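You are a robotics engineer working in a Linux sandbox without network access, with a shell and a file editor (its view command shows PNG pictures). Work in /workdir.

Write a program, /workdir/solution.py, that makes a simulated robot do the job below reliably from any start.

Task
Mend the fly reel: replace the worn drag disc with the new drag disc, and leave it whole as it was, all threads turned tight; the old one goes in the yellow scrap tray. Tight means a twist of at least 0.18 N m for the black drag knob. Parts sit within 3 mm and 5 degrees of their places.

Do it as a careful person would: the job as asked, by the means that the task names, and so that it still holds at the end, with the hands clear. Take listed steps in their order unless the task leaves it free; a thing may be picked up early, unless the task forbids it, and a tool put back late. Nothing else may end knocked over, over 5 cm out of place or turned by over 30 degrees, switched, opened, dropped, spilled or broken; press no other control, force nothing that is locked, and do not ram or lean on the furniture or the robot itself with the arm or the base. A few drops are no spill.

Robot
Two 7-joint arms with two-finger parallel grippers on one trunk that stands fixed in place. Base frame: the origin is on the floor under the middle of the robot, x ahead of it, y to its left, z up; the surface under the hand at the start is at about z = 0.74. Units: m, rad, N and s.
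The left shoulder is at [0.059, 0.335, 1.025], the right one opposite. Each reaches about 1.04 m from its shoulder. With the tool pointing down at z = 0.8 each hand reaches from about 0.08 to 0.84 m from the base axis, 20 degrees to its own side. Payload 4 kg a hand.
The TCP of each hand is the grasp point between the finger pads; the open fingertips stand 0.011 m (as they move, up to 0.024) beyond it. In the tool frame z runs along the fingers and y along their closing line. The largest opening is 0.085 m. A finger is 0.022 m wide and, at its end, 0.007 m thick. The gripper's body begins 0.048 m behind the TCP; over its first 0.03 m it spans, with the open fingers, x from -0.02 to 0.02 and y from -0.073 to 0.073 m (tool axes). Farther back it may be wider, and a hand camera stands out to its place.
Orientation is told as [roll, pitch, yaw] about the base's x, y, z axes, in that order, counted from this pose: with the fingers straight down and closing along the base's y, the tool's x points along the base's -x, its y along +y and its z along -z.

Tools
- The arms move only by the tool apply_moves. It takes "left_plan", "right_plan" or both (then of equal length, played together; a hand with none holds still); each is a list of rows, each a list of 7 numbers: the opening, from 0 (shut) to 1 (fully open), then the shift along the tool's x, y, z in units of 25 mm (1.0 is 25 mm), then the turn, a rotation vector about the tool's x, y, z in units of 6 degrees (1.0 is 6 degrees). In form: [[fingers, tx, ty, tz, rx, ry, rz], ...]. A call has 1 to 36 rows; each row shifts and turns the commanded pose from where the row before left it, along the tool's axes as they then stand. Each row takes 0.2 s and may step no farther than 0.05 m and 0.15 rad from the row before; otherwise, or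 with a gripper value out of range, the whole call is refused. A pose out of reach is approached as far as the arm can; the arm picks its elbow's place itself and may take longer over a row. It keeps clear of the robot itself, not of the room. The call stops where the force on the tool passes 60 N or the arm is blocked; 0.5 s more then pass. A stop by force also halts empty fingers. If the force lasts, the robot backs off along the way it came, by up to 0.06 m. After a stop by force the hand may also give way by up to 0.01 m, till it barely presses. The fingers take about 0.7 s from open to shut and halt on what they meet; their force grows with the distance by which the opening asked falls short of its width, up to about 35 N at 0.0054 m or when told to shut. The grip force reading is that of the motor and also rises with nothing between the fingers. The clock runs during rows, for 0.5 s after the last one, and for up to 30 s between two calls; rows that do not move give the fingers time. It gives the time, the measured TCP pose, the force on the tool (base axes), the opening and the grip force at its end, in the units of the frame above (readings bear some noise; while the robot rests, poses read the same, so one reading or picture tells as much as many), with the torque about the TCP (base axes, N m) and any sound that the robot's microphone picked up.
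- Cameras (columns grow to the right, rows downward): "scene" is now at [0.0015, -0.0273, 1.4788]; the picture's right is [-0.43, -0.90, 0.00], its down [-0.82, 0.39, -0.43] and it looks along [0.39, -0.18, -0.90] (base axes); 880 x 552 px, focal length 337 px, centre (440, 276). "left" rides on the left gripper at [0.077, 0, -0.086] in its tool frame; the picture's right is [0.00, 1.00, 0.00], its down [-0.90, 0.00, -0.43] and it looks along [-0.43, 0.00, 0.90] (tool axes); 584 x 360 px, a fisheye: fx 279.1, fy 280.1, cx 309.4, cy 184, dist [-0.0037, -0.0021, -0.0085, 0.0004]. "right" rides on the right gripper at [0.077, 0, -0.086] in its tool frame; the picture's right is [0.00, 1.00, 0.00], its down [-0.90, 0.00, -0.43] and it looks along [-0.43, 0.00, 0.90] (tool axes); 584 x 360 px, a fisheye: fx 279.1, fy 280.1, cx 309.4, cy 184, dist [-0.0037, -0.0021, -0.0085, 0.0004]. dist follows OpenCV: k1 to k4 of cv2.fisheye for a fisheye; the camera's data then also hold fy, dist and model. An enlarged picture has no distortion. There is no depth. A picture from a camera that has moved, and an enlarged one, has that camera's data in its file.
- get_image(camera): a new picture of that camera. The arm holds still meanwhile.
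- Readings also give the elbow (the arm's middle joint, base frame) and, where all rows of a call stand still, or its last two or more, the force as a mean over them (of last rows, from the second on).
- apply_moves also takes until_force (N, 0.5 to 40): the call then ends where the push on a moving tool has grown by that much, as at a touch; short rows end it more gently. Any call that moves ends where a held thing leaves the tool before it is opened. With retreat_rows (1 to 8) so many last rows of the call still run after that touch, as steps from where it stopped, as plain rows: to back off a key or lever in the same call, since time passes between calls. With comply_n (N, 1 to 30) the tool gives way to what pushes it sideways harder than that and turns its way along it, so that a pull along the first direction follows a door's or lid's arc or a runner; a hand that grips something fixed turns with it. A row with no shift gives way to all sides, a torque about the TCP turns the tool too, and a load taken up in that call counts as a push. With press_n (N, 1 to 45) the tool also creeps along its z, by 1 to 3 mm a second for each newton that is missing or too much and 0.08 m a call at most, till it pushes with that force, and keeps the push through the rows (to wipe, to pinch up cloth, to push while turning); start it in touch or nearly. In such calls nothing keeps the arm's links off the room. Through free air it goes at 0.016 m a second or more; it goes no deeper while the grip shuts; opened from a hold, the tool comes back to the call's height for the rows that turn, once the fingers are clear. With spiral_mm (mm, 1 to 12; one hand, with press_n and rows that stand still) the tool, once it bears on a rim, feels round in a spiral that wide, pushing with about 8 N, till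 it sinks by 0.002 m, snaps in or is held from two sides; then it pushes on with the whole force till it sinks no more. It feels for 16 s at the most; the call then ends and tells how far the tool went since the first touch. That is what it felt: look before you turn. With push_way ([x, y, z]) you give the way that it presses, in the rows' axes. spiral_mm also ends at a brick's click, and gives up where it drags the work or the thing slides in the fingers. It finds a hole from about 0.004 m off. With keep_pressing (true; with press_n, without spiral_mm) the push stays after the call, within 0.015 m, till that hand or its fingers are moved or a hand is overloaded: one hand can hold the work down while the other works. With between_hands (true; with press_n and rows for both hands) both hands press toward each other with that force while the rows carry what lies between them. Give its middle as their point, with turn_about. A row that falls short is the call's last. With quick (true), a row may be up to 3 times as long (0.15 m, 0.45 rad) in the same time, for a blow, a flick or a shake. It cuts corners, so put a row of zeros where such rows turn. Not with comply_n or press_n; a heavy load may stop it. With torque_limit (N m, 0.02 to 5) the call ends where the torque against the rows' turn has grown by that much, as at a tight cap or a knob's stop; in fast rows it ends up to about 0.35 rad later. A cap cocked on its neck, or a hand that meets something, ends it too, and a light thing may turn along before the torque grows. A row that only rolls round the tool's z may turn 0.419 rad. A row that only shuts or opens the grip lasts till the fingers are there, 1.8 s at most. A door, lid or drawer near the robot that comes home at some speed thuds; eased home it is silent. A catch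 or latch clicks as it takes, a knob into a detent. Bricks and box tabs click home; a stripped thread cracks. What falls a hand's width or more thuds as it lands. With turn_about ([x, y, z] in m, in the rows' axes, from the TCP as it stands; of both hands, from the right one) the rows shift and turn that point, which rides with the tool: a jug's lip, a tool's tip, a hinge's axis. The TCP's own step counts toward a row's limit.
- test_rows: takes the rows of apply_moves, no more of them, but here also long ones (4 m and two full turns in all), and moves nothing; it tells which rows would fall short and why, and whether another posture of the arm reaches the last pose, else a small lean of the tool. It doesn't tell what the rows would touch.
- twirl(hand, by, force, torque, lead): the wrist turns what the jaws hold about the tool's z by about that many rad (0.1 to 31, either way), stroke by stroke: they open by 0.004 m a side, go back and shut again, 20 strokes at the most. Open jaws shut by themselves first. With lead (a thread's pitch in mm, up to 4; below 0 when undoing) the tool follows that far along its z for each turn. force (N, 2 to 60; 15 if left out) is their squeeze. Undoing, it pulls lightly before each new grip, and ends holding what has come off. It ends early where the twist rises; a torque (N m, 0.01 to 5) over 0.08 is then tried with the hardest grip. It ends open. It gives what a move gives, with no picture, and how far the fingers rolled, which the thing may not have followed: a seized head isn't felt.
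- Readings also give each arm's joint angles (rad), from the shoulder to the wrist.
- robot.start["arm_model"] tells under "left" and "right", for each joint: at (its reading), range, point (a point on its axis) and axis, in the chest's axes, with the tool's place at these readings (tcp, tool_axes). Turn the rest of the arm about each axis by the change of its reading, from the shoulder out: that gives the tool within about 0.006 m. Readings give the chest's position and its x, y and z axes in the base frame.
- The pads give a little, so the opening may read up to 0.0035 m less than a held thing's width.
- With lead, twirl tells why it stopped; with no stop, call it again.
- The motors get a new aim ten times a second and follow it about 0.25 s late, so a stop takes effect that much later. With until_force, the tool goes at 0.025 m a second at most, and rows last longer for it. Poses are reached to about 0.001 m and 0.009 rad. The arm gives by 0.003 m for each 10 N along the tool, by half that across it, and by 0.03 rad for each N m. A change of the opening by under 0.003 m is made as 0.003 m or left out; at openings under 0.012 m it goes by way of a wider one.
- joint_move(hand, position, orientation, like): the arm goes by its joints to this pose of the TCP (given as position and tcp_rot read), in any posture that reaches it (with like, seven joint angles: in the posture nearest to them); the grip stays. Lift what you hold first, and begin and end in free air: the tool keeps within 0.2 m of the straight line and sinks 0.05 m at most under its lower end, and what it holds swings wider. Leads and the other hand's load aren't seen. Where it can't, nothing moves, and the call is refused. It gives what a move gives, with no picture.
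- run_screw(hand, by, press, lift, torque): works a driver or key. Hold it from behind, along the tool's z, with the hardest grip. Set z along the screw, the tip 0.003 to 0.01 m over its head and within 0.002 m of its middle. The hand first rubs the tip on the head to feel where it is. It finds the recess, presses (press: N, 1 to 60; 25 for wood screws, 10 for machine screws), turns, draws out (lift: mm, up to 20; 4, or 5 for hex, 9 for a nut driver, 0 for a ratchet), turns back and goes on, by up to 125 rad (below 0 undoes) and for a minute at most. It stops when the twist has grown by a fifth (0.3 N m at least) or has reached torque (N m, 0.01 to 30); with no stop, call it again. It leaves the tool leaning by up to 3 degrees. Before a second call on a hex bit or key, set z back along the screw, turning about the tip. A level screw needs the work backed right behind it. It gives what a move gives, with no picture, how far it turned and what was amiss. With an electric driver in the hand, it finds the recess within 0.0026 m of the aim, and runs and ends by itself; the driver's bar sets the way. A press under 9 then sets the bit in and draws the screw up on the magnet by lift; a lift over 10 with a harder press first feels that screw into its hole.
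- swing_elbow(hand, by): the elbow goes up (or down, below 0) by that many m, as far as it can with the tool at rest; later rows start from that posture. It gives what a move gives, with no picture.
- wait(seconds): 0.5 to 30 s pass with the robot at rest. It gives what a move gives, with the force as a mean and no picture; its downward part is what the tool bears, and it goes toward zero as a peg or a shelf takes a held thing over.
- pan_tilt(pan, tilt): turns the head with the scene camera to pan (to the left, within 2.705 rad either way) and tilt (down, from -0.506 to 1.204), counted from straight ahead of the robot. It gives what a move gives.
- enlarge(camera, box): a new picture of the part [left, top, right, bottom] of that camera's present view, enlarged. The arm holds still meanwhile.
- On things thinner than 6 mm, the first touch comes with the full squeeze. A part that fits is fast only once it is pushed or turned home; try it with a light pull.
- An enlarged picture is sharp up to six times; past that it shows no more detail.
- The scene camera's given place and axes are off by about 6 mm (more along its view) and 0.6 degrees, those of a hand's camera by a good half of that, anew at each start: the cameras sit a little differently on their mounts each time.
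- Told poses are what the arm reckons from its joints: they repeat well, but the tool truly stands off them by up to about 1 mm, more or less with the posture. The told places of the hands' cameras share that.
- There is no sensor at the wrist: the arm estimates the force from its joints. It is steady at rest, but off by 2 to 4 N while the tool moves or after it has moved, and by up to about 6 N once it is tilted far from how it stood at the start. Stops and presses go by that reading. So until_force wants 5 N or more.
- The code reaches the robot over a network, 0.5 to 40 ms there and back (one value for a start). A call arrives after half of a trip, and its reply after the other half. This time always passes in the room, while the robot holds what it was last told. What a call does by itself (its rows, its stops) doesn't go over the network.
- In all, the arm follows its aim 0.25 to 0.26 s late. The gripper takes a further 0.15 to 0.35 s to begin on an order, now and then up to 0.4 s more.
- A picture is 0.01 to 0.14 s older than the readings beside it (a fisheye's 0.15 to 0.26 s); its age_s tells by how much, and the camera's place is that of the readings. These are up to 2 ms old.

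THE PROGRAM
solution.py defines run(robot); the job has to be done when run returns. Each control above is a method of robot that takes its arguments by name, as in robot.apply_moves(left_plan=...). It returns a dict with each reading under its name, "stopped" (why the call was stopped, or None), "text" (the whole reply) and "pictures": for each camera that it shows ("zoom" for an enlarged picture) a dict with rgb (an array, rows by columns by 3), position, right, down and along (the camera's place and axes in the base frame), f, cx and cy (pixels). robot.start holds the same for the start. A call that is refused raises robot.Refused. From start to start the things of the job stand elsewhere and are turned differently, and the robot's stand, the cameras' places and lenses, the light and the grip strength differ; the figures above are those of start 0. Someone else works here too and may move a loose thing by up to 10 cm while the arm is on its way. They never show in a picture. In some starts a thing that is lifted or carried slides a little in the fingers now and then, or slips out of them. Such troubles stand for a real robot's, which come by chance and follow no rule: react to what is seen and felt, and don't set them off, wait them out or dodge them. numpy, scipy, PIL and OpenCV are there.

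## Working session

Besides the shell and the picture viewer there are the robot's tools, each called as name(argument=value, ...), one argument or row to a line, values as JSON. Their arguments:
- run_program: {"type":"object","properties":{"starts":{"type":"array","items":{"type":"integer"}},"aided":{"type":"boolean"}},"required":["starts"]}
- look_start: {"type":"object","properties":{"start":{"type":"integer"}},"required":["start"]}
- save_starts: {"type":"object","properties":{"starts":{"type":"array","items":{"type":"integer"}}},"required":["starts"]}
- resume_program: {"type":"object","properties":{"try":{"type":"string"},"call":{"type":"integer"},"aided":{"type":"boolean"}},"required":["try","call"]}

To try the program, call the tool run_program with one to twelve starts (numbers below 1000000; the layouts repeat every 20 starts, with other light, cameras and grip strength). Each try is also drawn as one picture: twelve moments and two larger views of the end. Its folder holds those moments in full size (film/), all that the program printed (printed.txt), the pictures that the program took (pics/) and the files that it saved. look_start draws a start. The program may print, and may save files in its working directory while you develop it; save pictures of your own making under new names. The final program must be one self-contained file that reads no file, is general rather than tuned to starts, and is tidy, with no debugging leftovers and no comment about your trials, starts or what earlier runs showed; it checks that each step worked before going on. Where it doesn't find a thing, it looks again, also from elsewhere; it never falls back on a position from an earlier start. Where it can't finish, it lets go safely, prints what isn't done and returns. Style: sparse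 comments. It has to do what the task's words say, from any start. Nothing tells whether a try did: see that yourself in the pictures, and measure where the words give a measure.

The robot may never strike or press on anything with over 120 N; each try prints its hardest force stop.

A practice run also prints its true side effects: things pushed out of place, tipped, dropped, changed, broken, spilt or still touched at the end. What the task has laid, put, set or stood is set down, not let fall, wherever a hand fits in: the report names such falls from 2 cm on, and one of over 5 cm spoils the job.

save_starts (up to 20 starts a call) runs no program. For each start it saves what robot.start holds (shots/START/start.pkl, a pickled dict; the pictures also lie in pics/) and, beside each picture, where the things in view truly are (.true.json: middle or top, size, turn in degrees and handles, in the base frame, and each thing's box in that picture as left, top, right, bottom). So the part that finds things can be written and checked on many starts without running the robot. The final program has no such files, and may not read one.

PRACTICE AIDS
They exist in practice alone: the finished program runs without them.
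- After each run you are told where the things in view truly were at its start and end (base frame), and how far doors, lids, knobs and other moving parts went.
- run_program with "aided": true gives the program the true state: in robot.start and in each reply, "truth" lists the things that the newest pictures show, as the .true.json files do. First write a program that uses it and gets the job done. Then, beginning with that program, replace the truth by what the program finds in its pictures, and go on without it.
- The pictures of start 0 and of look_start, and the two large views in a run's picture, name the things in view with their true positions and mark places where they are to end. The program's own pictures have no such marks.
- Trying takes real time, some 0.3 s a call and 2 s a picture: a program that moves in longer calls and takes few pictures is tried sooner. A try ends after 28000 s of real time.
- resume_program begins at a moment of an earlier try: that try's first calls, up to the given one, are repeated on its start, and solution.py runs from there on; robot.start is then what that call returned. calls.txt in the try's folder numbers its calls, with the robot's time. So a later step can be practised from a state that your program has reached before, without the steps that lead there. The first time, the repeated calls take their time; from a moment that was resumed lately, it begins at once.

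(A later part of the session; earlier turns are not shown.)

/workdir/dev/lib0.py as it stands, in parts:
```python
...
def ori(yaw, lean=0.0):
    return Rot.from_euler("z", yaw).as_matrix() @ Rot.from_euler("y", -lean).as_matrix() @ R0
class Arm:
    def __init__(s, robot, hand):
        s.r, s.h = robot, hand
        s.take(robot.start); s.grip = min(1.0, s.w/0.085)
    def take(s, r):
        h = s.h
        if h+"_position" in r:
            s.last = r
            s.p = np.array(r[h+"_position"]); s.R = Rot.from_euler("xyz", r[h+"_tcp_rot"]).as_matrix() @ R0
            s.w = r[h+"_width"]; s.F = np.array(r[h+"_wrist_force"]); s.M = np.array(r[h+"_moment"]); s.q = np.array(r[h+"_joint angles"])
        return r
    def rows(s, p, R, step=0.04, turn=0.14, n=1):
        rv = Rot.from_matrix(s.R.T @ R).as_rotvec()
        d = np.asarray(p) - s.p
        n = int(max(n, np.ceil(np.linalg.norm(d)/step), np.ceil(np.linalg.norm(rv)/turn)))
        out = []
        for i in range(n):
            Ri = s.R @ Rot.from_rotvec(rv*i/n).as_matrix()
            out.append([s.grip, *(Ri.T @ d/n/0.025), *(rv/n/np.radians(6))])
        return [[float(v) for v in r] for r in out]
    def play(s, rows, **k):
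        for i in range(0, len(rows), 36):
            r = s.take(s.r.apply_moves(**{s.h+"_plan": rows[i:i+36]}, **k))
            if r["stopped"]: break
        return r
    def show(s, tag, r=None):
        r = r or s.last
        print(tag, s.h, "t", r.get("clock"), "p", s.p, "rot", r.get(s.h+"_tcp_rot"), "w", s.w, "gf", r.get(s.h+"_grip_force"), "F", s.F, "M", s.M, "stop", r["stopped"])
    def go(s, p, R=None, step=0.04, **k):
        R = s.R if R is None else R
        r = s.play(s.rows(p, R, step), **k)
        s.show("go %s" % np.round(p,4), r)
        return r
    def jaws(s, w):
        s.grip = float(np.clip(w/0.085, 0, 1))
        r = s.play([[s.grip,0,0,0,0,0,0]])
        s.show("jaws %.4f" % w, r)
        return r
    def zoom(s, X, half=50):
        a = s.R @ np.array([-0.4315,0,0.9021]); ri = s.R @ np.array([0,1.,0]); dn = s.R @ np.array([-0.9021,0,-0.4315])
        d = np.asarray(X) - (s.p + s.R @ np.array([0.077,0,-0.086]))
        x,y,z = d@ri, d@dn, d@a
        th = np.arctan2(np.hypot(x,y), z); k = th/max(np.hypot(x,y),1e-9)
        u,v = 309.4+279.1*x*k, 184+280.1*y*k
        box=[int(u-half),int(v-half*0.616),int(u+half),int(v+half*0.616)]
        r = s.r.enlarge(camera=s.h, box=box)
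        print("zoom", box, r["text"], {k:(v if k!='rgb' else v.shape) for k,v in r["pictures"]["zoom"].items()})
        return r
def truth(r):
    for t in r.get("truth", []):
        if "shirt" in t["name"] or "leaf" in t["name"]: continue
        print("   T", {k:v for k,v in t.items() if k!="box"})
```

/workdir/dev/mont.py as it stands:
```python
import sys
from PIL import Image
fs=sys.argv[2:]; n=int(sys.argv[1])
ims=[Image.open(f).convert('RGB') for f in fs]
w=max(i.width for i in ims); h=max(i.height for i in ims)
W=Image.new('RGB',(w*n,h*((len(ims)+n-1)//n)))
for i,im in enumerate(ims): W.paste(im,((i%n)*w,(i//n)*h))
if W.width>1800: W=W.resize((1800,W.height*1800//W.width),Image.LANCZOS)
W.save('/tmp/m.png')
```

resume_program(
  try="004_start0",
  call=23,
  aided=true,
)

```text
start 0: the program ran to its end; ended at 308 s after 79 calls; force stops 0; side effects: none; picture: runs/005_start0/film.png
truly, at the start (base frame, m): fly reel frame middle [0.538, 0.025, 0.774], turned -118.0 degrees; new drag disc middle [0.575, 0.19, 0.761], turned -90.0 degrees; gold reel spool middle [0.526, 0.032, 0.794], turned -118.0 degrees; black drag knob middle [0.526, 0.032, 0.814], turned -118.0 degrees; worn tray top [0.629, -0.199, 0.744], turned -70.0 degrees; yellow scrap tray middle [0.629, -0.199, 0.751], turned -70.0 degrees; reel parts board middle [0.61, 0.245, 0.751], turned -90.0 degrees; orange club t-shirt middle [0.689, -0.486, 0.779], its own corners (two of the hem, then the upper outer ends) [[0.592, -0.502, 0.746], [0.681, -0.519, 0.746], [0.762, -0.55, 0.745], [0.653, -0.405, 0.745]], the middle of its top edge [0.788, -0.449, 0.755], 21% lying open; fly reel leaflet middle [0.86, -0.018, 0.873], turned -90.0 degrees; shirt basket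 middle [0.69, -0.49, 0.772], turned -90.0 degrees
truly, at the end (base frame, m): fly reel frame middle [0.538, 0.025, 0.774], turned -118.0 degrees; new drag disc middle [0.575, 0.19, 0.761], turned -90.0 degrees; brass pressure plate middle [0.526, 0.032, 0.79], turned -118.0 degrees; gold reel spool middle [0.461, 0.3, 0.757], turned -90.0 degrees; black drag knob middle [0.471, 0.19, 0.752], turned -91.0 degrees; worn drag disc middle [0.526, 0.032, 0.781], turned -118.0 degrees; worn tray top [0.629, -0.199, 0.744], turned -70.0 degrees; reel parts board middle [0.61, 0.245, 0.751], turned -90.0 degrees; yellow scrap tray middle [0.629, -0.199, 0.751], turned -70.0 degrees; fly reel leaflet middle [0.86, -0.018, 0.873], turned -90.0 degrees; orange club t-shirt middle [0.689, -0.486, 0.779], its own corners (two of the hem, then the upper outer ends) [[0.592, -0.502, 0.746], [0.681, -0.519, 0.746], [0.762, -0.55, 0.745], [0.653, -0.405, 0.745]], the middle of its top edge [0.788, -0.449, 0.755], 21% lying open; shirt basket middle [0.69, -0.49, 0.772], turned -90.0 degrees
[0.3833, 0.3006, 0.9664]), 'right': array([0.0024, 1.    , 0.0037]), 'down': array([ 0.9008, -0.0037,  0.4343]), 'along': array([ 0.4343,  0.0022, -0.9008]), 'f': 1313.7, 'cx': 299.0, 'cy': 418.6, 'age_s': 0.219, 'rgb': (584, 584, 3)}
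go [0.526 0.032 0.88 ] left t 305.5 p [0.5259 0.0327 0.8807] rot [-0.009, 0.001, -0.483] w 0.0852 gf 0.1 F [ 0.5 -0.7  0.3] M [ 0.16  0.13 -0.03] stop None
zoom [249, 137, 369, 211] 4.74 times; it has an f, cx and cy of its own {'position': array([0.459 , 0.069 , 0.9677]), 'right': array([ 0.4652,  0.8852, -0.0075]), 'down': array([ 0.8012, -0.4174,  0.4289]), 'along': array([ 0.3766, -0.2054, -0.9033]), 'f': 1323.6, 'cx': 293.7, 'cy': 340.8, 'age_s': 0.24, 'rgb': (584, 584, 3)}
go [0.526 0.032 0.84 ] left t 306.4 p [0.5259 0.0321 0.8394] rot [0.0, 0.004, -0.492] w 0.0852 gf 0.1 F [-0.3 -0.5  0.9] M [ 0.08 -0.12  0.1 ] stop None
zoom [249, 167, 369, 241] 4.72 times; it has an f, cx and cy of its own {'position': array([0.459 , 0.0682, 0.9265]), 'right': array([0.473 , 0.881 , 0.0014]), 'down': array([ 0.7959, -0.4279,  0.4284]), 'along': array([ 0.378 , -0.2015, -0.9036]), 'f': 1317.9, 'cx': 293.7, 'cy': 194.3, 'age_s': 0.216, 'rgb': (584, 584, 3)}
   T {'name': 'fly reel frame', 'centre': [0.538, 0.025, 0.774], 'size': [0.18, 0.125, 0.069], 'yaw': -118.0, 'tilt': 0, 'foot_top_z': [0.74, 0.809]}
   T {'name': 'new drag disc', 'centre': [0.575, 0.19, 0.761], 'size': [0.042, 0.042, 0.009], 'yaw': -90.0, 'tilt': 0, 'foot_top_z': [0.757, 0.766]}
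   T {'name': 'brass pressure plate', 'centre': [0.526, 0.032, 0.79], 'size': [0.037, 0.037, 0.008], 'yaw': -118.0, 'tilt': 0, 'foot_top_z': [0.786, 0.794]}
   T {'name': 'gold reel spool', 'centre': [0.461, 0.3, 0.757], 'size': [0.06, 0.06, 0.035], 'yaw': -90.0, 'tilt': 0, 'foot_top_z': [0.74, 0.775]}
   T {'name': 'black drag knob', 'centre': [0.471, 0.19, 0.752], 'size': [0.029, 0.029, 0.024], 'yaw': -91.0, 'tilt': 0, 'foot_top_z': [0.74, 0.764]}
   T {'name': 'worn drag disc', 'centre': [0.526, 0.032, 0.781], 'size': [0.042, 0.042, 0.009], 'yaw': -118.0, 'tilt': 0, 'foot_top_z': [0.777, 0.786]}
   T {'name': 'worn tray', 'top': [0.629, -0.199, 0.744], 'size': [0.114, 0.104], 'yaw': -70.0}
   T {'name': 'reel parts board', 'centre': [0.61, 0.245, 0.751], 'size': [0.19, 0.15, 0.022], 'yaw': -90.0, 'tilt': 0, 'foot_top_z': [0.74, 0.762]}
   T {'name': 'yellow scrap tray', 'centre': [0.629, -0.199, 0.751], 'size': [0.12, 0.11, 0.022], 'yaw': -70.0, 'tilt': 0, 'foot_top_z': [0.74, 0.762]}
```

```bash
cd /workdir; grep -E "^[^ z]|^zero|^z20|knob|spool|plate|worn drag" runs/005_start0/printed.txt | cut -c1-220;  python3 dev/mont.py 3 $(ls runs/005_start0/pics/*zoom.png)
```

```text
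w left t 217.7 p [0.5253 0.0322 0.8913] rot [-0.003, 0.0, -0.326] w 0.0292 gf 35.0 F [ 0.5 -0.7 -1.3] M [ 0.04  0.07 -0.14] stop None
wait left t 219.2 p [0.5253 0.0322 0.8914] rot [-0.003, 0.0, -0.326] w 0.0292 gf 35.0 F [ 0.5 -0.7 -1.3] M [ 0.02  0.06 -0.16] stop None
wait left t 220.7 p [0.5253 0.0322 0.8913] rot [-0.003, 0.0, -0.326] w 0.0292 gf 34.5 F [ 0.5 -0.7 -1.4] M [ 0.04  0.08 -0.16] stop None
wait left t 222.2 p [0.5253 0.0322 0.8913] rot [-0.003, 0.0, -0.326] w 0.0292 gf 34.2 F [ 0.5 -0.7 -1.3] M [ 0.03  0.05 -0.15] stop None
zero left t 222.9 p [0.5253 0.0322 0.8913] rot [-0.003, 0.0, -0.326] w 0.0292 gf 34.7 F [ 0.5 -0.7 -1.3] M [ 0.03  0.11 -0.15] stop None
zero left t 223.7 p [0.5253 0.0322 0.8913] rot [-0.003, 0.0, -0.326] w 0.0292 gf 34.5 F [ 0.5 -0.8 -1.3] M [ 0.03  0.07 -0.15] stop None
zero left t 224.4 p [0.5253 0.0322 0.8913] rot [-0.003, 0.0, -0.326] w 0.0292 gf 34.4 F [ 0.5 -0.7 -1.4] M [ 0.05  0.09 -0.15] stop None
y+0.5mm left t 225.1 p [0.5253 0.0322 0.8913] rot [-0.003, 0.0, -0.326] w 0.0292 gf 34.6 F [ 0.5 -0.7 -1.4] M [ 0.03  0.09 -0.15] stop None
y+0.5mm left t 225.8 p [0.5259 0.0333 0.8911] rot [-0.003, 0.0, -0.326] w 0.0292 gf 34.6 F [ 0.4 -0.4 -1.2] M [0.05 0.16 0.01] stop None
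y+0.5mm left t 226.5 p [0.5259 0.0332 0.8912] rot [-0.003, 0.0, -0.326] w 0.0292 gf 34.6 F [ 0.4 -0.4 -1.2] M [ 0.03  0.14 -0.01] stop None
y+0.5mm left t 227.2 p [0.5264 0.034  0.8911] rot [-0.003, 0.0, -0.326] w 0.0292 gf 34.6 F [ 0.3 -0.2  0. ] M [0.06 0.08 0.02] stop None
y+0.5mm left t 227.9 p [0.5264 0.0339 0.8912] rot [-0.003, 0.0, -0.326] w 0.0292 gf 34.8 F [ 0.3 -0.1 -0.1] M [0.06 0.06 0.02] stop None
y+0.5mm left t 228.6 p [0.5269 0.035  0.891 ] rot [-0.003, 0.0, -0.326] w 0.0292 gf 34.5 F [0.4 0.1 0.4] M [0.01 0.13 0.09] stop None
y-0.5mm left t 229.3 p [0.5268 0.0349 0.8911] rot [-0.003, 0.0, -0.326] w 0.0292 gf 34.7 F [0.5 0.1 0.4] M [0.   0.14 0.07] stop None
y-0.5mm left t 230.0 p [0.5262 0.0337 0.8914] rot [-0.003, 0.0, -0.326] w 0.0292 gf 34.6 F [ 0.8  1.1 -0.4] M [-0.2   0.07  0.01] stop None
y-0.5mm left t 230.9 p [0.5259 0.0332 0.891 ] rot [-0.003, 0.0, -0.326] w 0.0292 gf 34.7 F [ 0.3  0.8 -0.9] M [-0.18 -0.02 -0.08] stop None
y-0.5mm left t 231.6 p [0.5259 0.0331 0.8909] rot [-0.003, 0.0, -0.326] w 0.0292 gf 34.9 F [ 0.4  0.8 -0.8] M [-0.18 -0.02 -0.09] stop None
y-0.5mm left t 232.5 p [0.5257 0.0324 0.8909] rot [-0.003, 0.0, -0.326] w 0.0292 gf 34.6 F [ 0.   0.4 -1. ] M [-0.09 -0.11 -0.02] stop None
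y-0.5mm left t 233.2 p [0.5256 0.0322 0.8908] rot [-0.003, 0.0, -0.326] w 0.0292 gf 34.5 F [ 0.1  0.4 -0.8] M [-0.06 -0.06 -0.06] stop None
zero5 left t 234.7 p [0.5256 0.0322 0.8909] rot [-0.003, 0.0, -0.326] w 0.0292 gf 35.0 F [ 0.1  0.3 -0.8] M [-0.07 -0.07 -0.05] stop None
zero5 left t 236.2 p [0.5256 0.0322 0.8909] rot [-0.003, 0.0, -0.326] w 0.0292 gf 34.7 F [ 0.1  0.4 -0.8] M [-0.06 -0.05 -0.05] stop None
x+0.5mm left t 237.7 p [0.5256 0.0322 0.8909] rot [-0.003, 0.0, -0.326] w 0.0292 gf 35.0 F [ 0.1  0.4 -0.8] M [-0.06 -0.04 -0.07] stop None
x+0.5mm left t 239.2 p [0.5246 0.0327 0.891 ] rot [-0.003, 0.0, -0.326] w 0.0292 gf 35.1 F [ 0.2  0.3 -0.4] M [-0.11  0.01 -0.09] stop None
x+0.5mm left t 240.7 p [0.5246 0.0327 0.891 ] rot [-0.003, 0.0, -0.326] w 0.0292 gf 34.9 F [ 0.2  0.4 -0.4] M [-0.08  0.02 -0.06] stop None
x+0.5mm left t 242.2 p [0.5236 0.033  0.891 ] rot [-0.003, 0.0, -0.326] w 0.0292 gf 34.9 F [ 0.1  0.4 -0.8] M [-0.03 -0.05  0.  ] stop None
x+0.5mm left t 243.7 p [0.5237 0.0331 0.891 ] rot [-0.003, 0.0, -0.326] w 0.0292 gf 34.7 F [ 0.   0.4 -0.8] M [-0.02 -0.05 -0.02] stop None
x+0.5mm left t 245.2 p [0.5231 0.0336 0.8908] rot [-0.003, 0.0, -0.326] w 0.0292 gf 35.1 F [ 0.  -0.3 -0.9] M [-0.05 -0.03  0.01] stop None
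y20 left t 246.1 p [0.5284 0.052  0.891 ] rot [-0.003, 0.0, -0.326] w 0.0292 gf 34.7 F [ 1.8 -0.4  0. ] M [-0.05  0.19  0.08] stop None
wait left t 247.6 p [0.5287 0.0521 0.8907] rot [-0.003, 0.0, -0.326] w 0.0292 gf 34.9 F [ 1.9 -0.5 -0.1] M [-0.05  0.17  0.1 ] stop None
wait left t 250.1 p [0.5286 0.0521 0.8907] rot [-0.003, 0.0, -0.326] w 0.0292 gf 34.7 F [ 1.8 -0.6  0. ] M [-0.04  0.17  0.09] stop None
y20 left t 250.8 p [0.5231 0.0331 0.8906] rot [0.0, 0.0, -0.326] w 0.0292 gf 34.6 F [ 0.6 -0.2 -0.4] M [0.09 0.1  0.07] stop None
wait left t 252.3 p [0.523  0.0329 0.8909] rot [-0.004, 0.0, -0.326] w 0.0292 gf 35.0 F [ 0.7 -0.6 -0.8] M [ 0.21 -0.01 -0.01] stop None
wait left t 254.9 p [0.523  0.0329 0.8908] rot [-0.004, 0.0, -0.326] w 0.0292 gf 34.6 F [ 0.8 -0.5 -0.8] M [ 0.2   0.02 -0.05] stop None
y20 left t 255.6 p [0.5284 0.0513 0.8909] rot [-0.005, 0.0, -0.326] w 0.0292 gf 34.6 F [-0.8 -0.3 -0.4] M [ 0.1  -0.17  0.05] stop None
wait left t 257.1 p [0.5289 0.0521 0.8905] rot [-0.004, 0.0, -0.326] w 0.0292 gf 34.6 F [-0.4 -0.2 -0.1] M [ 0.05 -0.05  0.03] stop None
wait left t 259.6 p [0.529  0.052  0.8906] rot [-0.004, 0.0, -0.326] w 0.0292 gf 34.7 F [-0.4 -0.3 -0.1] M [ 0.04 -0.05  0.03] stop None
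y20 left t 260.4 p [0.5232 0.0335 0.8906] rot [-0.004, 0.0, -0.326] w 0.0292 gf 34.9 F [-0.3  0.8  0.4] M [ 0.02 -0.09  0.06] stop None
wait left t 261.9 p [0.5232 0.0335 0.8908] rot [-0.004, 0.0, -0.326] w 0.0292 gf 35.3 F [-0.3  0.9  0.3] M [ 0.03 -0.08  0.03] stop None
wait left t 264.5 p [0.5232 0.0335 0.8908] rot [-0.004, 0.0, -0.326] w 0.0292 gf 34.1 F [-0.2  0.8  0.2] M [ 0.01 -0.07  0.03] stop None
z20 left t 265.8 p [0.5229 0.0327 0.871 ] rot [-0.004, 0.0, -0.326] w 0.0292 gf 35.3 F [-0.7  0.4  0.5] M [-0.01 -0.09  0.09] stop None
zero5 left t 267.3 p [0.5229 0.0327 0.8707] rot [-0.004, 0.0, -0.326] w 0.0292 gf 34.7 F [-0.9 -0.1  0.7] M [ 0.07 -0.1   0.09] stop None
z20 left t 268.6 p [0.5225 0.033  0.891 ] rot [-0.004, 0.0, -0.326] w 0.0292 gf 34.6 F [-0.2 -0.5 -1.1] M [ 0.05  0.02 -0.1 ] stop None
zero5 left t 270.1 p [0.5226 0.033  0.891 ] rot [-0.004, 0.0, -0.326] w 0.0292 gf 34.4 F [-0.3 -0.6 -1.1] M [ 0.07  0.   -0.1 ] stop None
z20 left t 271.4 p [0.5218 0.0334 0.8702] rot [-0.004, 0.0, -0.326] w 0.0292 gf 34.6 F [0.5 0.4 0. ] M [0.02 0.13 0.01] stop None
zero5 left t 272.9 p [0.5229 0.0329 0.8711] rot [-0.004, 0.0, -0.326] w 0.0292 gf 34.7 F [0.1 1.1 0.2] M [-0.08  0.1   0.02] stop None
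z20 left t 274.2 p [0.5225 0.0331 0.8916] rot [-0.004, 0.0, -0.326] w 0.0292 gf 34.4 F [ 0.3 -0.7 -0.4] M [ 0.05  0.06 -0.12] stop None
zero5 left t 275.7 p [0.5225 0.0332 0.8912] rot [-0.004, 0.0, -0.326] w 0.0292 gf 35.2 F [ 0.4 -0.7 -0.5] M [ 0.04  0.09 -0.11] stop None
go [0.47 0.19 0.89] left t 277.4 p [0.4695 0.1899 0.8904] rot [-0.001, 0.0, 0.002] w 0.0292 gf 34.9 F [0.8 0.1 0. ] M [-0.03  0.08  0.09] stop None
go [0.47 0.19 0.79] left t 279.2 p [0.4705 0.1893 0.7894] rot [-0.001, 0.0, 0.0] w 0.0292 gf 34.8 F [ 1.5 -0.7 -0.6] M [0.11 0.17 0.01] stop None
go [0.47 0.19 0.77] left t 281.4 p [0.4707 0.1902 0.7782] rot [-0.001, 0.0, 0.0] w 0.0292 gf 34.4 F [-0.1  0.7  1.1] M [-0.09 -0.13 -0.03] stop stopped in row 8 (left hand): the force on the tool changed by as much as wa
jaws 0.0500 left t 282.6 p [0.4707 0.1902 0.7782] rot [-0.001, 0.0, 0.0] w 0.05 gf 0.0 F [-0.1  0.5  0.7] M [-0.09 -0.15 -0.01] stop None
go [0.47 0.19 0.88] left t 284.4 p [0.4696 0.189  0.8796] rot [0.007, -0.002, 0.002] w 0.05 gf 0.1 F [ 0.6 -0.4  0. ] M [ 0.03  0.06 -0.06] stop None
   T {'name': 'gold reel spool', 'centre': [0.526, 0.032, 0.794], 'size': [0.06, 0.06, 0.035], 'yaw': -118.0, 'tilt': 0, 'foot_top_z': [0.777, 0.812]}
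   T {'name': 'black drag knob', 'centre': [0.471, 0.19, 0.752], 'size': [0.029, 0.029, 0.024], 'yaw': -91.0, 'tilt': 0, 'foot_top_z': [0.74, 0.764]}
jaws 0.0850 left t 285.8 p [0.469  0.1894 0.8793] rot [0.007, -0.002, 0.002] w 0.0848 gf 0.0 F [ 1.2 -0.3 -0.3] M [ 0.03  0.18 -0.11] stop None
go [0.526 0.032 0.88 ] left t 287.4 p [0.5264 0.0321 0.8789] rot [0.0, -0.002, -0.49] w 0.0848 gf 0.2 F [ 0.4 -1.1 -1.5] M [ 0.18  0.03 -0.05] stop None
go [0.526 0.032 0.84 ] left t 288.1 p [0.5262 0.0318 0.8419] rot [-0.002, 0.002, -0.491] w 0.0848 gf 0.0 F [ 0.3 -0.2  0.5] M [ 0.05 -0.03 -0.06] stop None
go [0.526 0.032 0.803] left t 290.2 p [0.5255 0.0319 0.8025] rot [-0.002, 0.003, -0.491] w 0.0848 gf 0.1 F [1.  0.  0.1] M [0.06 0.19 0.02] stop None
jaws 0.0000 left t 292.1 p [0.5253 0.0317 0.8025] rot [-0.002, 0.003, -0.491] w 0.06 gf 34.5 F [0.8 0.  0.2] M [0.07 0.17 0.02] stop None
go [0.5253 0.0317 0.8625] left t 294.0 p [0.5252 0.0317 0.8627] rot [-0.002, 0.003, -0.491] w 0.06 gf 34.1 F [ 0.6 -0.6 -1.1] M [0.07 0.12 0.02] stop None
   T {'name': 'brass pressure plate', 'centre': [0.526, 0.032, 0.79], 'size': [0.037, 0.037, 0.008], 'yaw': -118.0, 'tilt': 0, 'foot_top_z': [0.786, 0.794]}
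   T {'name': 'gold reel spool', 'centre': [0.525, 0.032, 0.855], 'size': [0.06, 0.06, 0.035], 'yaw': -118.0, 'tilt': 0, 'foot_top_z': [0.837, 0.872]}
   T {'name': 'black drag knob', 'centre': [0.471, 0.19, 0.752], 'size': [0.029, 0.029, 0.024], 'yaw': -91.0, 'tilt': 0, 'foot_top_z': [0.74, 0.764]}
   T {'name': 'worn drag disc', 'centre': [0.526, 0.032, 0.781], 'size': [0.042, 0.042, 0.009], 'yaw': -118.0, 'tilt': 0, 'foot_top_z': [0.777, 0.786]}
go [0.46 0.3  0.87] left t 295.9 p [0.4581 0.3004 0.8695] rot [-0.004, -0.002, 0.005] w 0.06 gf 34.2 F [-0.9  0.5 -0.4] M [-0.06 -0.17 -0.13] stop None
go [0.46 0.3  0.78] left t 297.8 p [0.4605 0.3003 0.7803] rot [0.0, 0.0, 0.003] w 0.06 gf 34.9 F [0.  0.3 0. ] M [-0.02 -0.08  0.07] stop None
go [0.46 0.3  0.76] left t 300.6 p [0.4612 0.2997 0.7659] rot [0.004, -0.002, -0.002] w 0.06 gf 35.1 F [ 1.2  1.1 -1.4] M [-0.21  0.26  0.06] stop stopped in row 11 (left hand): the force on the tool changed by as much a
jaws 0.0850 left t 301.7 p [0.4612 0.2997 0.7658] rot [0.004, -0.002, -0.002] w 0.0852 gf 0.0 F [ 1.4  1.2 -1.6] M [-0.25  0.24  0.04] stop None
go [0.46 0.3  0.88] left t 302.8 p [0.4601 0.3006 0.8799] rot [0.004, -0.004, -0.002] w 0.0852 gf 0.1 F [ 0.2 -0.2 -0.9] M [ 0.1  -0.08  0.08] stop None
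   T {'name': 'brass pressure plate', 'centre': [0.526, 0.032, 0.79], 'size': [0.037, 0.037, 0.008], 'yaw': -118.0, 'tilt': 0, 'foot_top_z': [0.786, 0.794]}
   T {'name': 'gold reel spool', 'centre': [0.461, 0.3, 0.757], 'size': [0.06, 0.06, 0.035], 'yaw': -90.0, 'tilt': 0, 'foot_top_z': [0.74, 0.775]}
   T {'name': 'black drag knob', 'centre': [0.471, 0.19, 0.752], 'size': [0.029, 0.029, 0.024], 'yaw': -91.0, 'tilt': 0, 'foot_top_z': [0.74, 0.764]}
   T {'name': 'worn drag disc', 'centre': [0.526, 0.032, 0.781], 'size': [0.042, 0.042, 0.009], 'yaw': -118.0, 'tilt': 0, 'foot_top_z': [0.777, 0.786]}
go [0.526 0.032 0.88 ] left t 305.5 p [0.5259 0.0327 0.8807] rot [-0.009, 0.001, -0.483] w 0.0852 gf 0.1 F [ 0.5 -0.7  0.3] M [ 0.16  0.13 -0.03] stop None
go [0.526 0.032 0.84 ] left t 306.4 p [0.5259 0.0321 0.8394] rot [0.0, 0.004, -0.492] w 0.0852 gf 0.1 F [-0.3 -0.5  0.9] M [ 0.08 -0.12  0.1 ] stop None
   T {'name': 'brass pressure plate', 'centre': [0.526, 0.032, 0.79], 'size': [0.037, 0.037, 0.008], 'yaw': -118.0, 'tilt': 0, 'foot_top_z': [0.786, 0.794]}
   T {'name': 'gold reel spool', 'centre': [0.461, 0.3, 0.757], 'size': [0.06, 0.06, 0.035], 'yaw': -90.0, 'tilt': 0, 'foot_top_z': [0.74, 0.775]}
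   T {'name': 'black drag knob', 'centre': [0.471, 0.19, 0.752], 'size': [0.029, 0.029, 0.024], 'yaw': -91.0, 'tilt': 0, 'foot_top_z': [0.74, 0.764]}
   T {'name': 'worn drag disc', 'centre': [0.526, 0.032, 0.781], 'size': [0.042, 0.042, 0.009], 'yaw': -118.0, 'tilt': 0, 'foot_top_z': [0.777, 0.786]}
```

View /tmp/m.png

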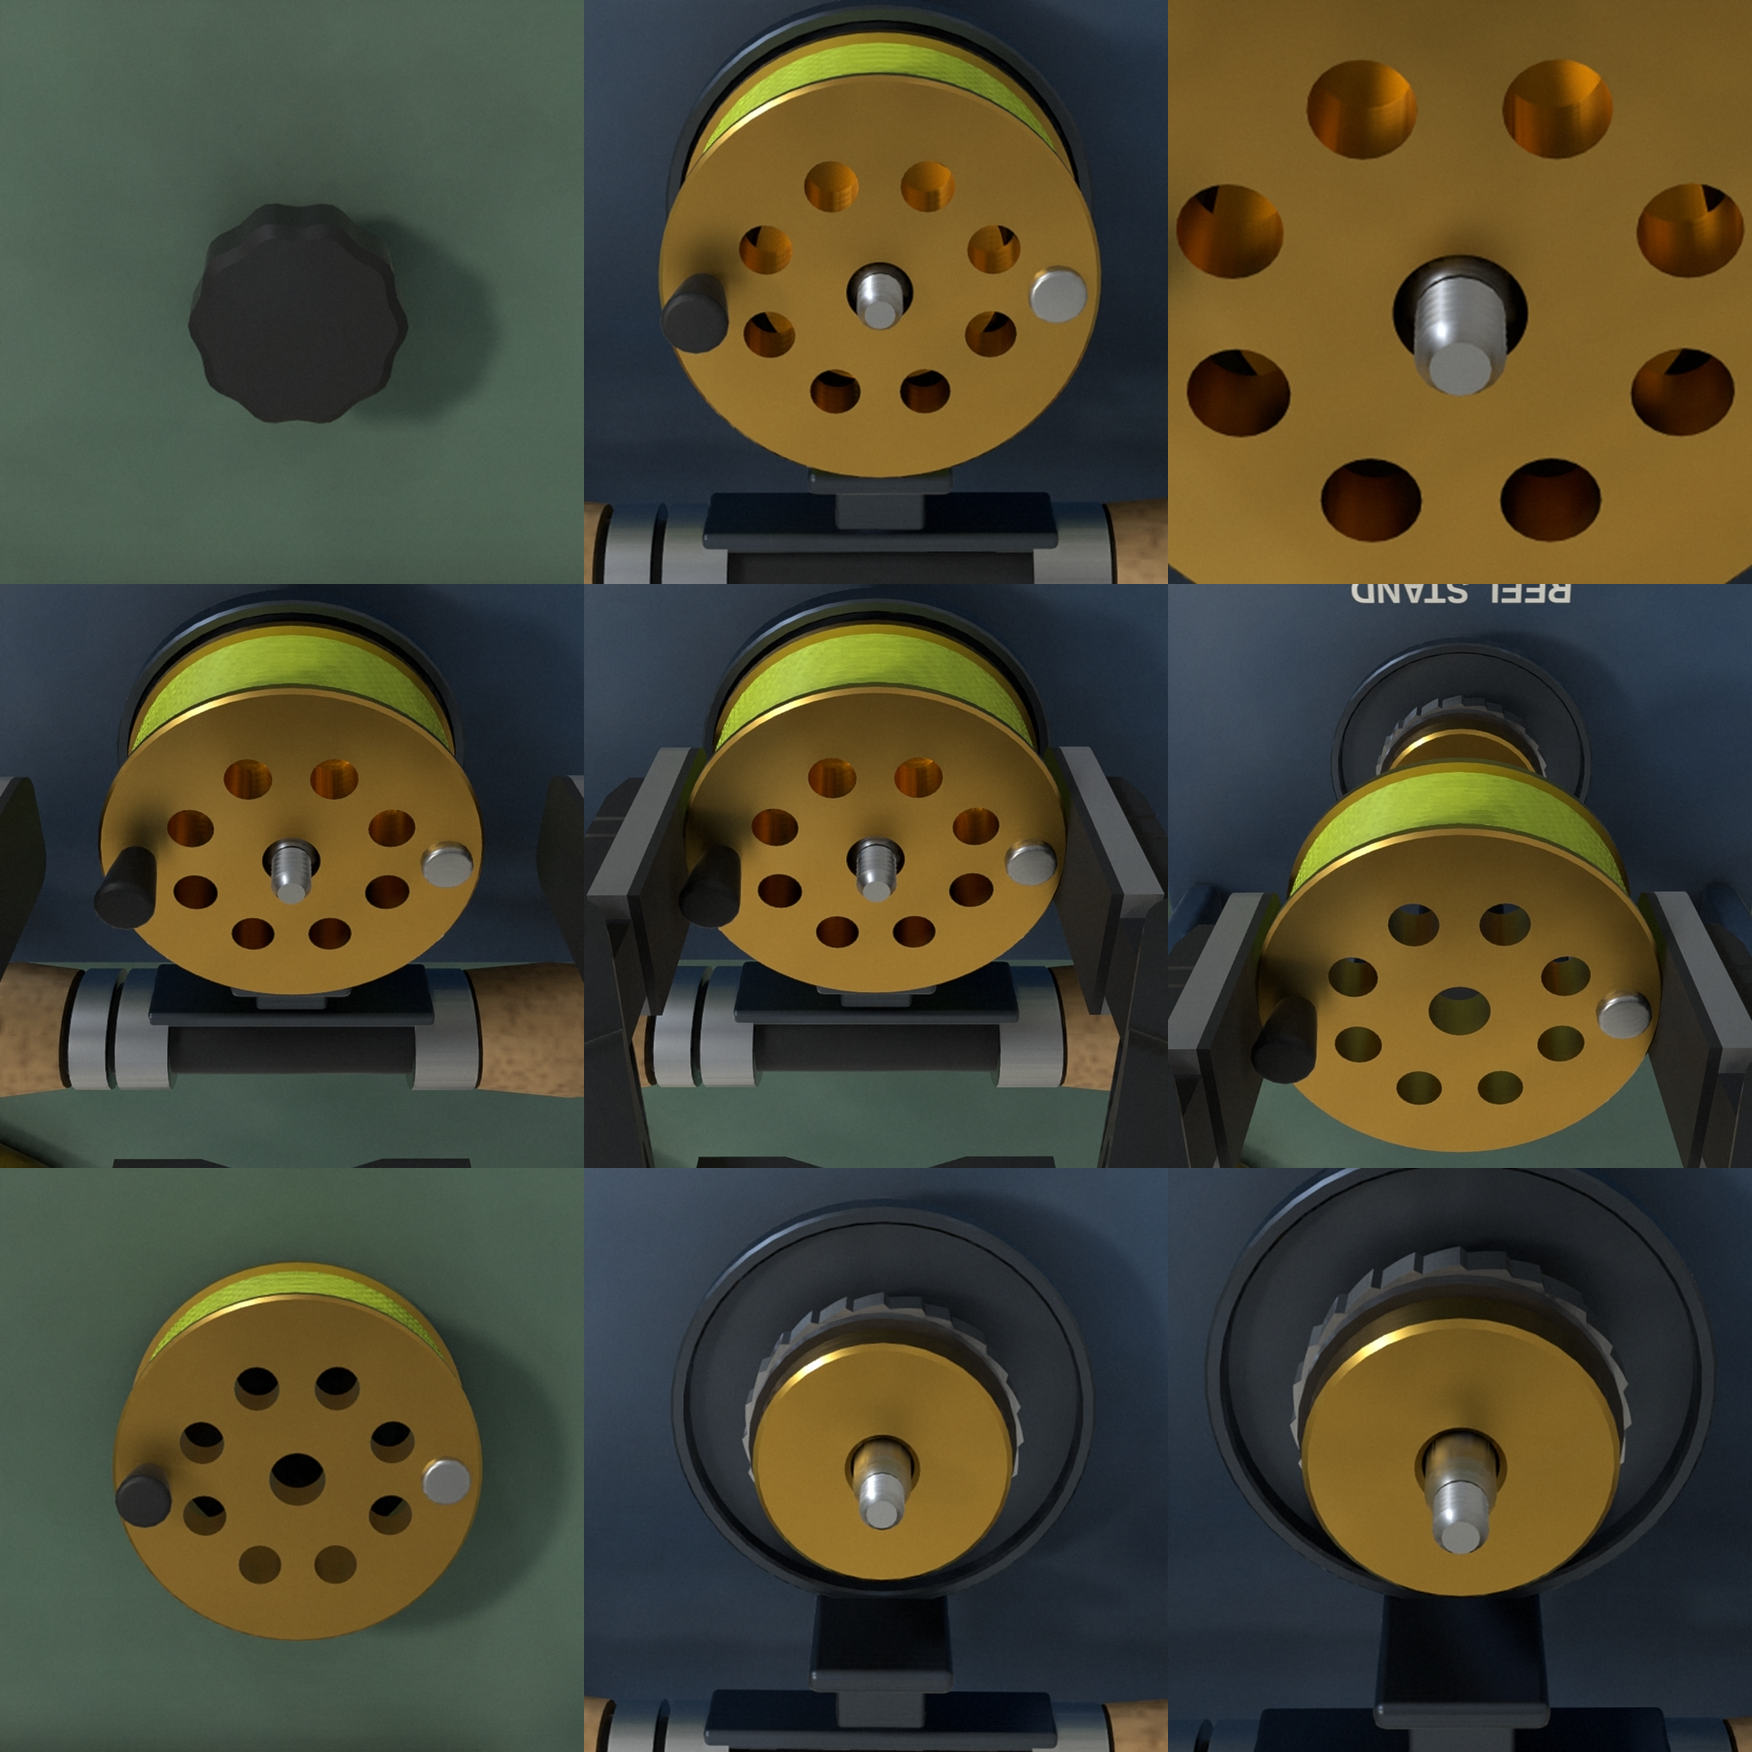

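```bash
cd /workdir; python3 - <<'EOF'
s=open('dev/lib0.py').read()
s=s.replace("s.take(robot.start); s.grip = min(1.0, s.w/0.085)","s.take(robot.start if hand+'_position' in robot.start else robot.wait(seconds=0.5)); s.grip = min(1.0, s.w/0.085); s.sync()\n    def sync(s):\n        s.cp, s.cR = s.p.copy(), s.R.copy()")
s=s.replace("rv = Rot.from_matrix(s.R.T @ R)","rv = Rot.from_matrix(s.cR.T @ R)").replace("d = np.asarray(p) - s.p\n","d = np.asarray(p) - s.cp\n").replace("Ri = s.R @","Ri = s.cR @")
s=s.replace("""        R = s.R if R is None else R
        r = s.play(s.rows(p, R, step), **k)
""","""        R = s.cR if R is None else R
        r = s.play(s.rows(p, R, step), **k)
        s.cp, s.cR = np.array(p,float), R
        if r["stopped"]: s.sync()
""")
s=s.replace("""        print("zoom", box, r["text"], {k:(v if k!='rgb' else v.shape) for k,v in r["pictures"]["zoom"].items()})\n""","")
s=s.replace('''if "shirt" in t["name"] or "leaf" in t["name"]: continue
        print("   T", {k:v for k,v in t.items() if k!="box"})''','''if any(w in t["name"] for w in ("shirt","leaf","tray","board")): continue
        print("   T", t["name"], t["centre"], t["yaw"], t["tilt"], t["foot_top_z"])''')
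s=s.replace('"stop", r["stopped"])','"stop", r["stopped"], {k:v for k,v in r.items() if not k.startswith(("left_","right_","chest","head")) and "allow" not in k and k not in ("text","stopped","clock","truth","pictures")})')
open('dev/lib0.py','w').write(s)
EOF
cat dev/lib0.py - > solution.py <<'EOF'
def run(robot):
    L = Arm(robot, "left")
    c = np.array([0.526,0.032,0.0]); yaw = np.radians(-28)
    z = lambda h: c+[0,0,h]
    L.jaws(0.052)
    L.go(z(0.811), ori(yaw), step=0.01, until_force=8)
    L.jaws(0.0)
    L.zoom(z(0.79),70)
    L.go(z(0.87), step=0.01)
    L.zoom(z(0.82),100)
    truth(robot.get_image(camera="left"))
    P = np.array([0.40,0.10,0])
    L.go(P+[0,0,0.87], ori(0))
    L.go(P+[0,0,0.775], ori(0))
    L.go(P+[0,0,0.755], ori(0), step=0.002, until_force=5)
    L.jaws(0.056)
    L.go(P+[0,0,0.87], ori(0))
    L.zoom(P+[0,0,0.745],50)
    L.go(z(0.87), ori(yaw))
    L.zoom(z(0.79),60)
    L.go(z(0.83), ori(yaw))
    L.go(z(0.8005), ori(yaw), step=0.01, until_force=8)
    L.jaws(0.0)
    L.zoom(z(0.785),80)
    L.go(z(0.87), step=0.01)
    L.zoom(z(0.82),100)
    truth(robot.get_image(camera="left"))
    P = np.array([0.38,0.0,0])
    L.go(P+[0,0,0.87], ori(0))
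    L.go(P+[0,0,0.775], ori(0))
    L.go(P+[0,0,0.755], ori(0), step=0.002, until_force=5)
    L.jaws(0.056)
    L.go(P+[0,0,0.87], ori(0))
    L.zoom(P+[0,0,0.745],50)
    L.go(z(0.87), ori(yaw))
    L.zoom(z(0.79),60)
    L.go(z(0.85)+[0.02,-0.01,0], ori(yaw,0.6))
    L.zoom(z(0.79),50)
    L.go(z(0.87), ori(yaw))
    P = np.array([0.575,0.19,0])
    L.go(P+[0,0,0.87], ori(0))
    L.zoom(P+[0,0,0.765],50)
    L.go(P+[0,0,0.80], ori(0))
    L.go(P+[0,0,0.781], ori(0), step=0.005, until_force=8)
    L.jaws(0.0)
    L.zoom(P+[0,0,0.765],80)
    L.go(P+[0,0,0.87], ori(0))
    L.go(z(0.87), ori(yaw))
    L.zoom(z(0.82),100)
    truth(robot.get_image(camera="left"))
    L.go(z(0.84), ori(yaw))
    L.go(z(0.795), ori(yaw), step=0.002, until_force=6)
    L.zoom(z(0.785),80)
    truth(robot.get_image(camera="left"))
EOF
```

```text
(no output)
```

resume_program(
  try="005_start0",
  call=101,
  aided=true,
)

```text
start 0: the program ran to its end; ended at 354 s after 47 calls; force stops 0; side effects: drag new is still touched; picture: runs/006_start0/film.png
truly, at the start (base frame, m): fly reel frame middle [0.538, 0.025, 0.774], turned -118.0 degrees; new drag disc middle [0.575, 0.19, 0.761], turned -90.0 degrees; gold reel spool middle [0.526, 0.032, 0.794], turned -118.0 degrees; black drag knob middle [0.526, 0.032, 0.814], turned -118.0 degrees; worn tray top [0.629, -0.199, 0.744], turned -70.0 degrees; yellow scrap tray middle [0.629, -0.199, 0.751], turned -70.0 degrees; reel parts board middle [0.61, 0.245, 0.751], turned -90.0 degrees; orange club t-shirt middle [0.689, -0.486, 0.779], its own corners (two of the hem, then the upper outer ends) [[0.592, -0.502, 0.746], [0.681, -0.519, 0.746], [0.762, -0.55, 0.745], [0.653, -0.405, 0.745]],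 the middle of its top edge [0.788, -0.449, 0.755], 21% lying open; fly reel leaflet middle [0.86, -0.018, 0.873], turned -90.0 degrees; shirt basket middle [0.69, -0.49, 0.772], turned -90.0 degrees
truly, at the end (base frame, m): fly reel frame middle [0.538, 0.025, 0.774], turned -118.0 degrees; new drag disc middle [0.526, 0.032, 0.782], turned -118.0 degrees; brass pressure plate middle [0.4, 0.099, 0.744], turned -90.0 degrees; gold reel spool middle [0.461, 0.3, 0.757], turned -90.0 degrees; black drag knob middle [0.471, 0.19, 0.752], turned -91.0 degrees; worn drag disc middle [0.38, 0.0, 0.744], turned -90.0 degrees; worn tray top [0.629, -0.199, 0.744], turned -70.0 degrees; reel parts board middle [0.61, 0.245, 0.751], turned -90.0 degrees; yellow scrap tray middle [0.629, -0.199, 0.751], turned -70.0 degrees; fly reel leaflet middle [0.86, -0.018, 0.873], turned -90.0 degrees; orange club t-shirt middle [0.689, -0.486, 0.779], its own corners (two of the hem, then the upper outer ends) [[0.592, -0.502, 0.746], [0.681, -0.519, 0.746], [0.762, -0.55, 0.745], [0.653, -0.405, 0.745]], the middle of its top edge [0.788, -0.449, 0.755], 21% lying open; shirt basket middle [0.69, -0.49, 0.772], turned -90.0 degrees
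0.07 -0.02] stop None {}
go [0.526 0.032 0.87 ] left t 340.2 p [0.5264 0.0313 0.8707] rot [0.004, 0.0, -0.487] w 0.0559 gf 0.1 F [1.1 0.6 0.3] M [-0.08  0.04  0.01] stop None {}
go [0.575 0.19  0.87 ] left t 341.7 p [0.5751 0.1898 0.8705] rot [0.0, 0.002, -0.003] w 0.0559 gf 0.0 F [-0.2 -1.   0.1] M [ 0.09 -0.03  0.  ] stop None {}
go [0.575 0.19  0.8  ] left t 342.6 p [0.575  0.1895 0.7999] rot [0.002, 0.0, -0.005] w 0.0559 gf 0.1 F [-0.4  0.3  0.3] M [-0.06 -0.03 -0.09] stop None {}
go [0.575 0.19  0.781] left t 343.9 p [0.5755 0.1894 0.7808] rot [0.002, 0.0, -0.007] w 0.0559 gf 0.1 F [-0.3  0.7 -0.6] M [-0.12 -0.06  0.09] stop None {}
jaws 0.0000 left t 345.6 p [0.5755 0.1893 0.7811] rot [0.002, 0.0, 0.0] w 0.042 gf 34.1 F [-0.3 -0.1 -0.3] M [-0.04 -0.07  0.16] stop None {}
go [0.575 0.19  0.87 ] left t 346.8 p [0.5756 0.1892 0.871 ] rot [0.002, 0.0, 0.0] w 0.042 gf 34.4 F [ 0.8 -0.1  0.4] M [0.   0.12 0.  ] stop None {}
go [0.526 0.032 0.87 ] left t 348.5 p [0.5255 0.0311 0.8705] rot [0.002, 0.0, -0.492] w 0.042 gf 34.7 F [ 0.5 -0.2 -1.1] M [-0.06  0.04 -0.11] stop None {}
   T fly reel frame [0.538, 0.025, 0.774] -118.0 0 [0.74, 0.809]
   T new drag disc [0.525, 0.031, 0.851] -118.0 0 [0.846, 0.856]
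   T brass pressure plate [0.4, 0.099, 0.744] -90.0 0 [0.74, 0.748]
   T gold reel spool [0.461, 0.3, 0.757] -90.0 0 [0.74, 0.775]
   T black drag knob [0.471, 0.19, 0.752] -91.0 0 [0.74, 0.764]
   T worn drag disc [0.38, 0.0, 0.744] -90.0 0 [0.74, 0.749]
go [0.526 0.032 0.84 ] left t 349.2 p [0.5261 0.0313 0.8407] rot [0.0, 0.0, -0.491] w 0.042 gf 34.2 F [ 0.4  0.1 -0.7] M [-0.13  0.02 -0.05] stop None {}
go [0.526 0.032 0.795] left t 354.2 p [0.5266 0.0317 0.8012] rot [0.002, 0.002, -0.491] w 0.042 gf 34.7 F [-0.1 -0.3  0.4] M [ 0.02 -0.03 -0.03] stop stopped in row 22 (left hand): the force on the tool changed by as much as was asked; the commanded pose now lies on the row's line, as far along as the tool got {'stopped in row 22 (left hand)': "the force on the tool changed by as much as was asked; the commanded pose now lies on the row's line, as far along as the tool got"}
   T fly reel frame [0.538, 0.025, 0.774] -118.0 0 [0.74, 0.809]
   T new drag disc [0.526, 0.032, 0.782] -118.0 0 [0.777, 0.786]
   T brass pressure plate [0.4, 0.099, 0.744] -90.0 0 [0.74, 0.748]
   T gold reel spool [0.461, 0.3, 0.757] -90.0 0 [0.74, 0.775]
   T black drag knob [0.471, 0.19, 0.752] -91.0 0 [0.74, 0.764]
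   T worn drag disc [0.38, 0.0, 0.744] -90.0 0 [0.74, 0.749]
```

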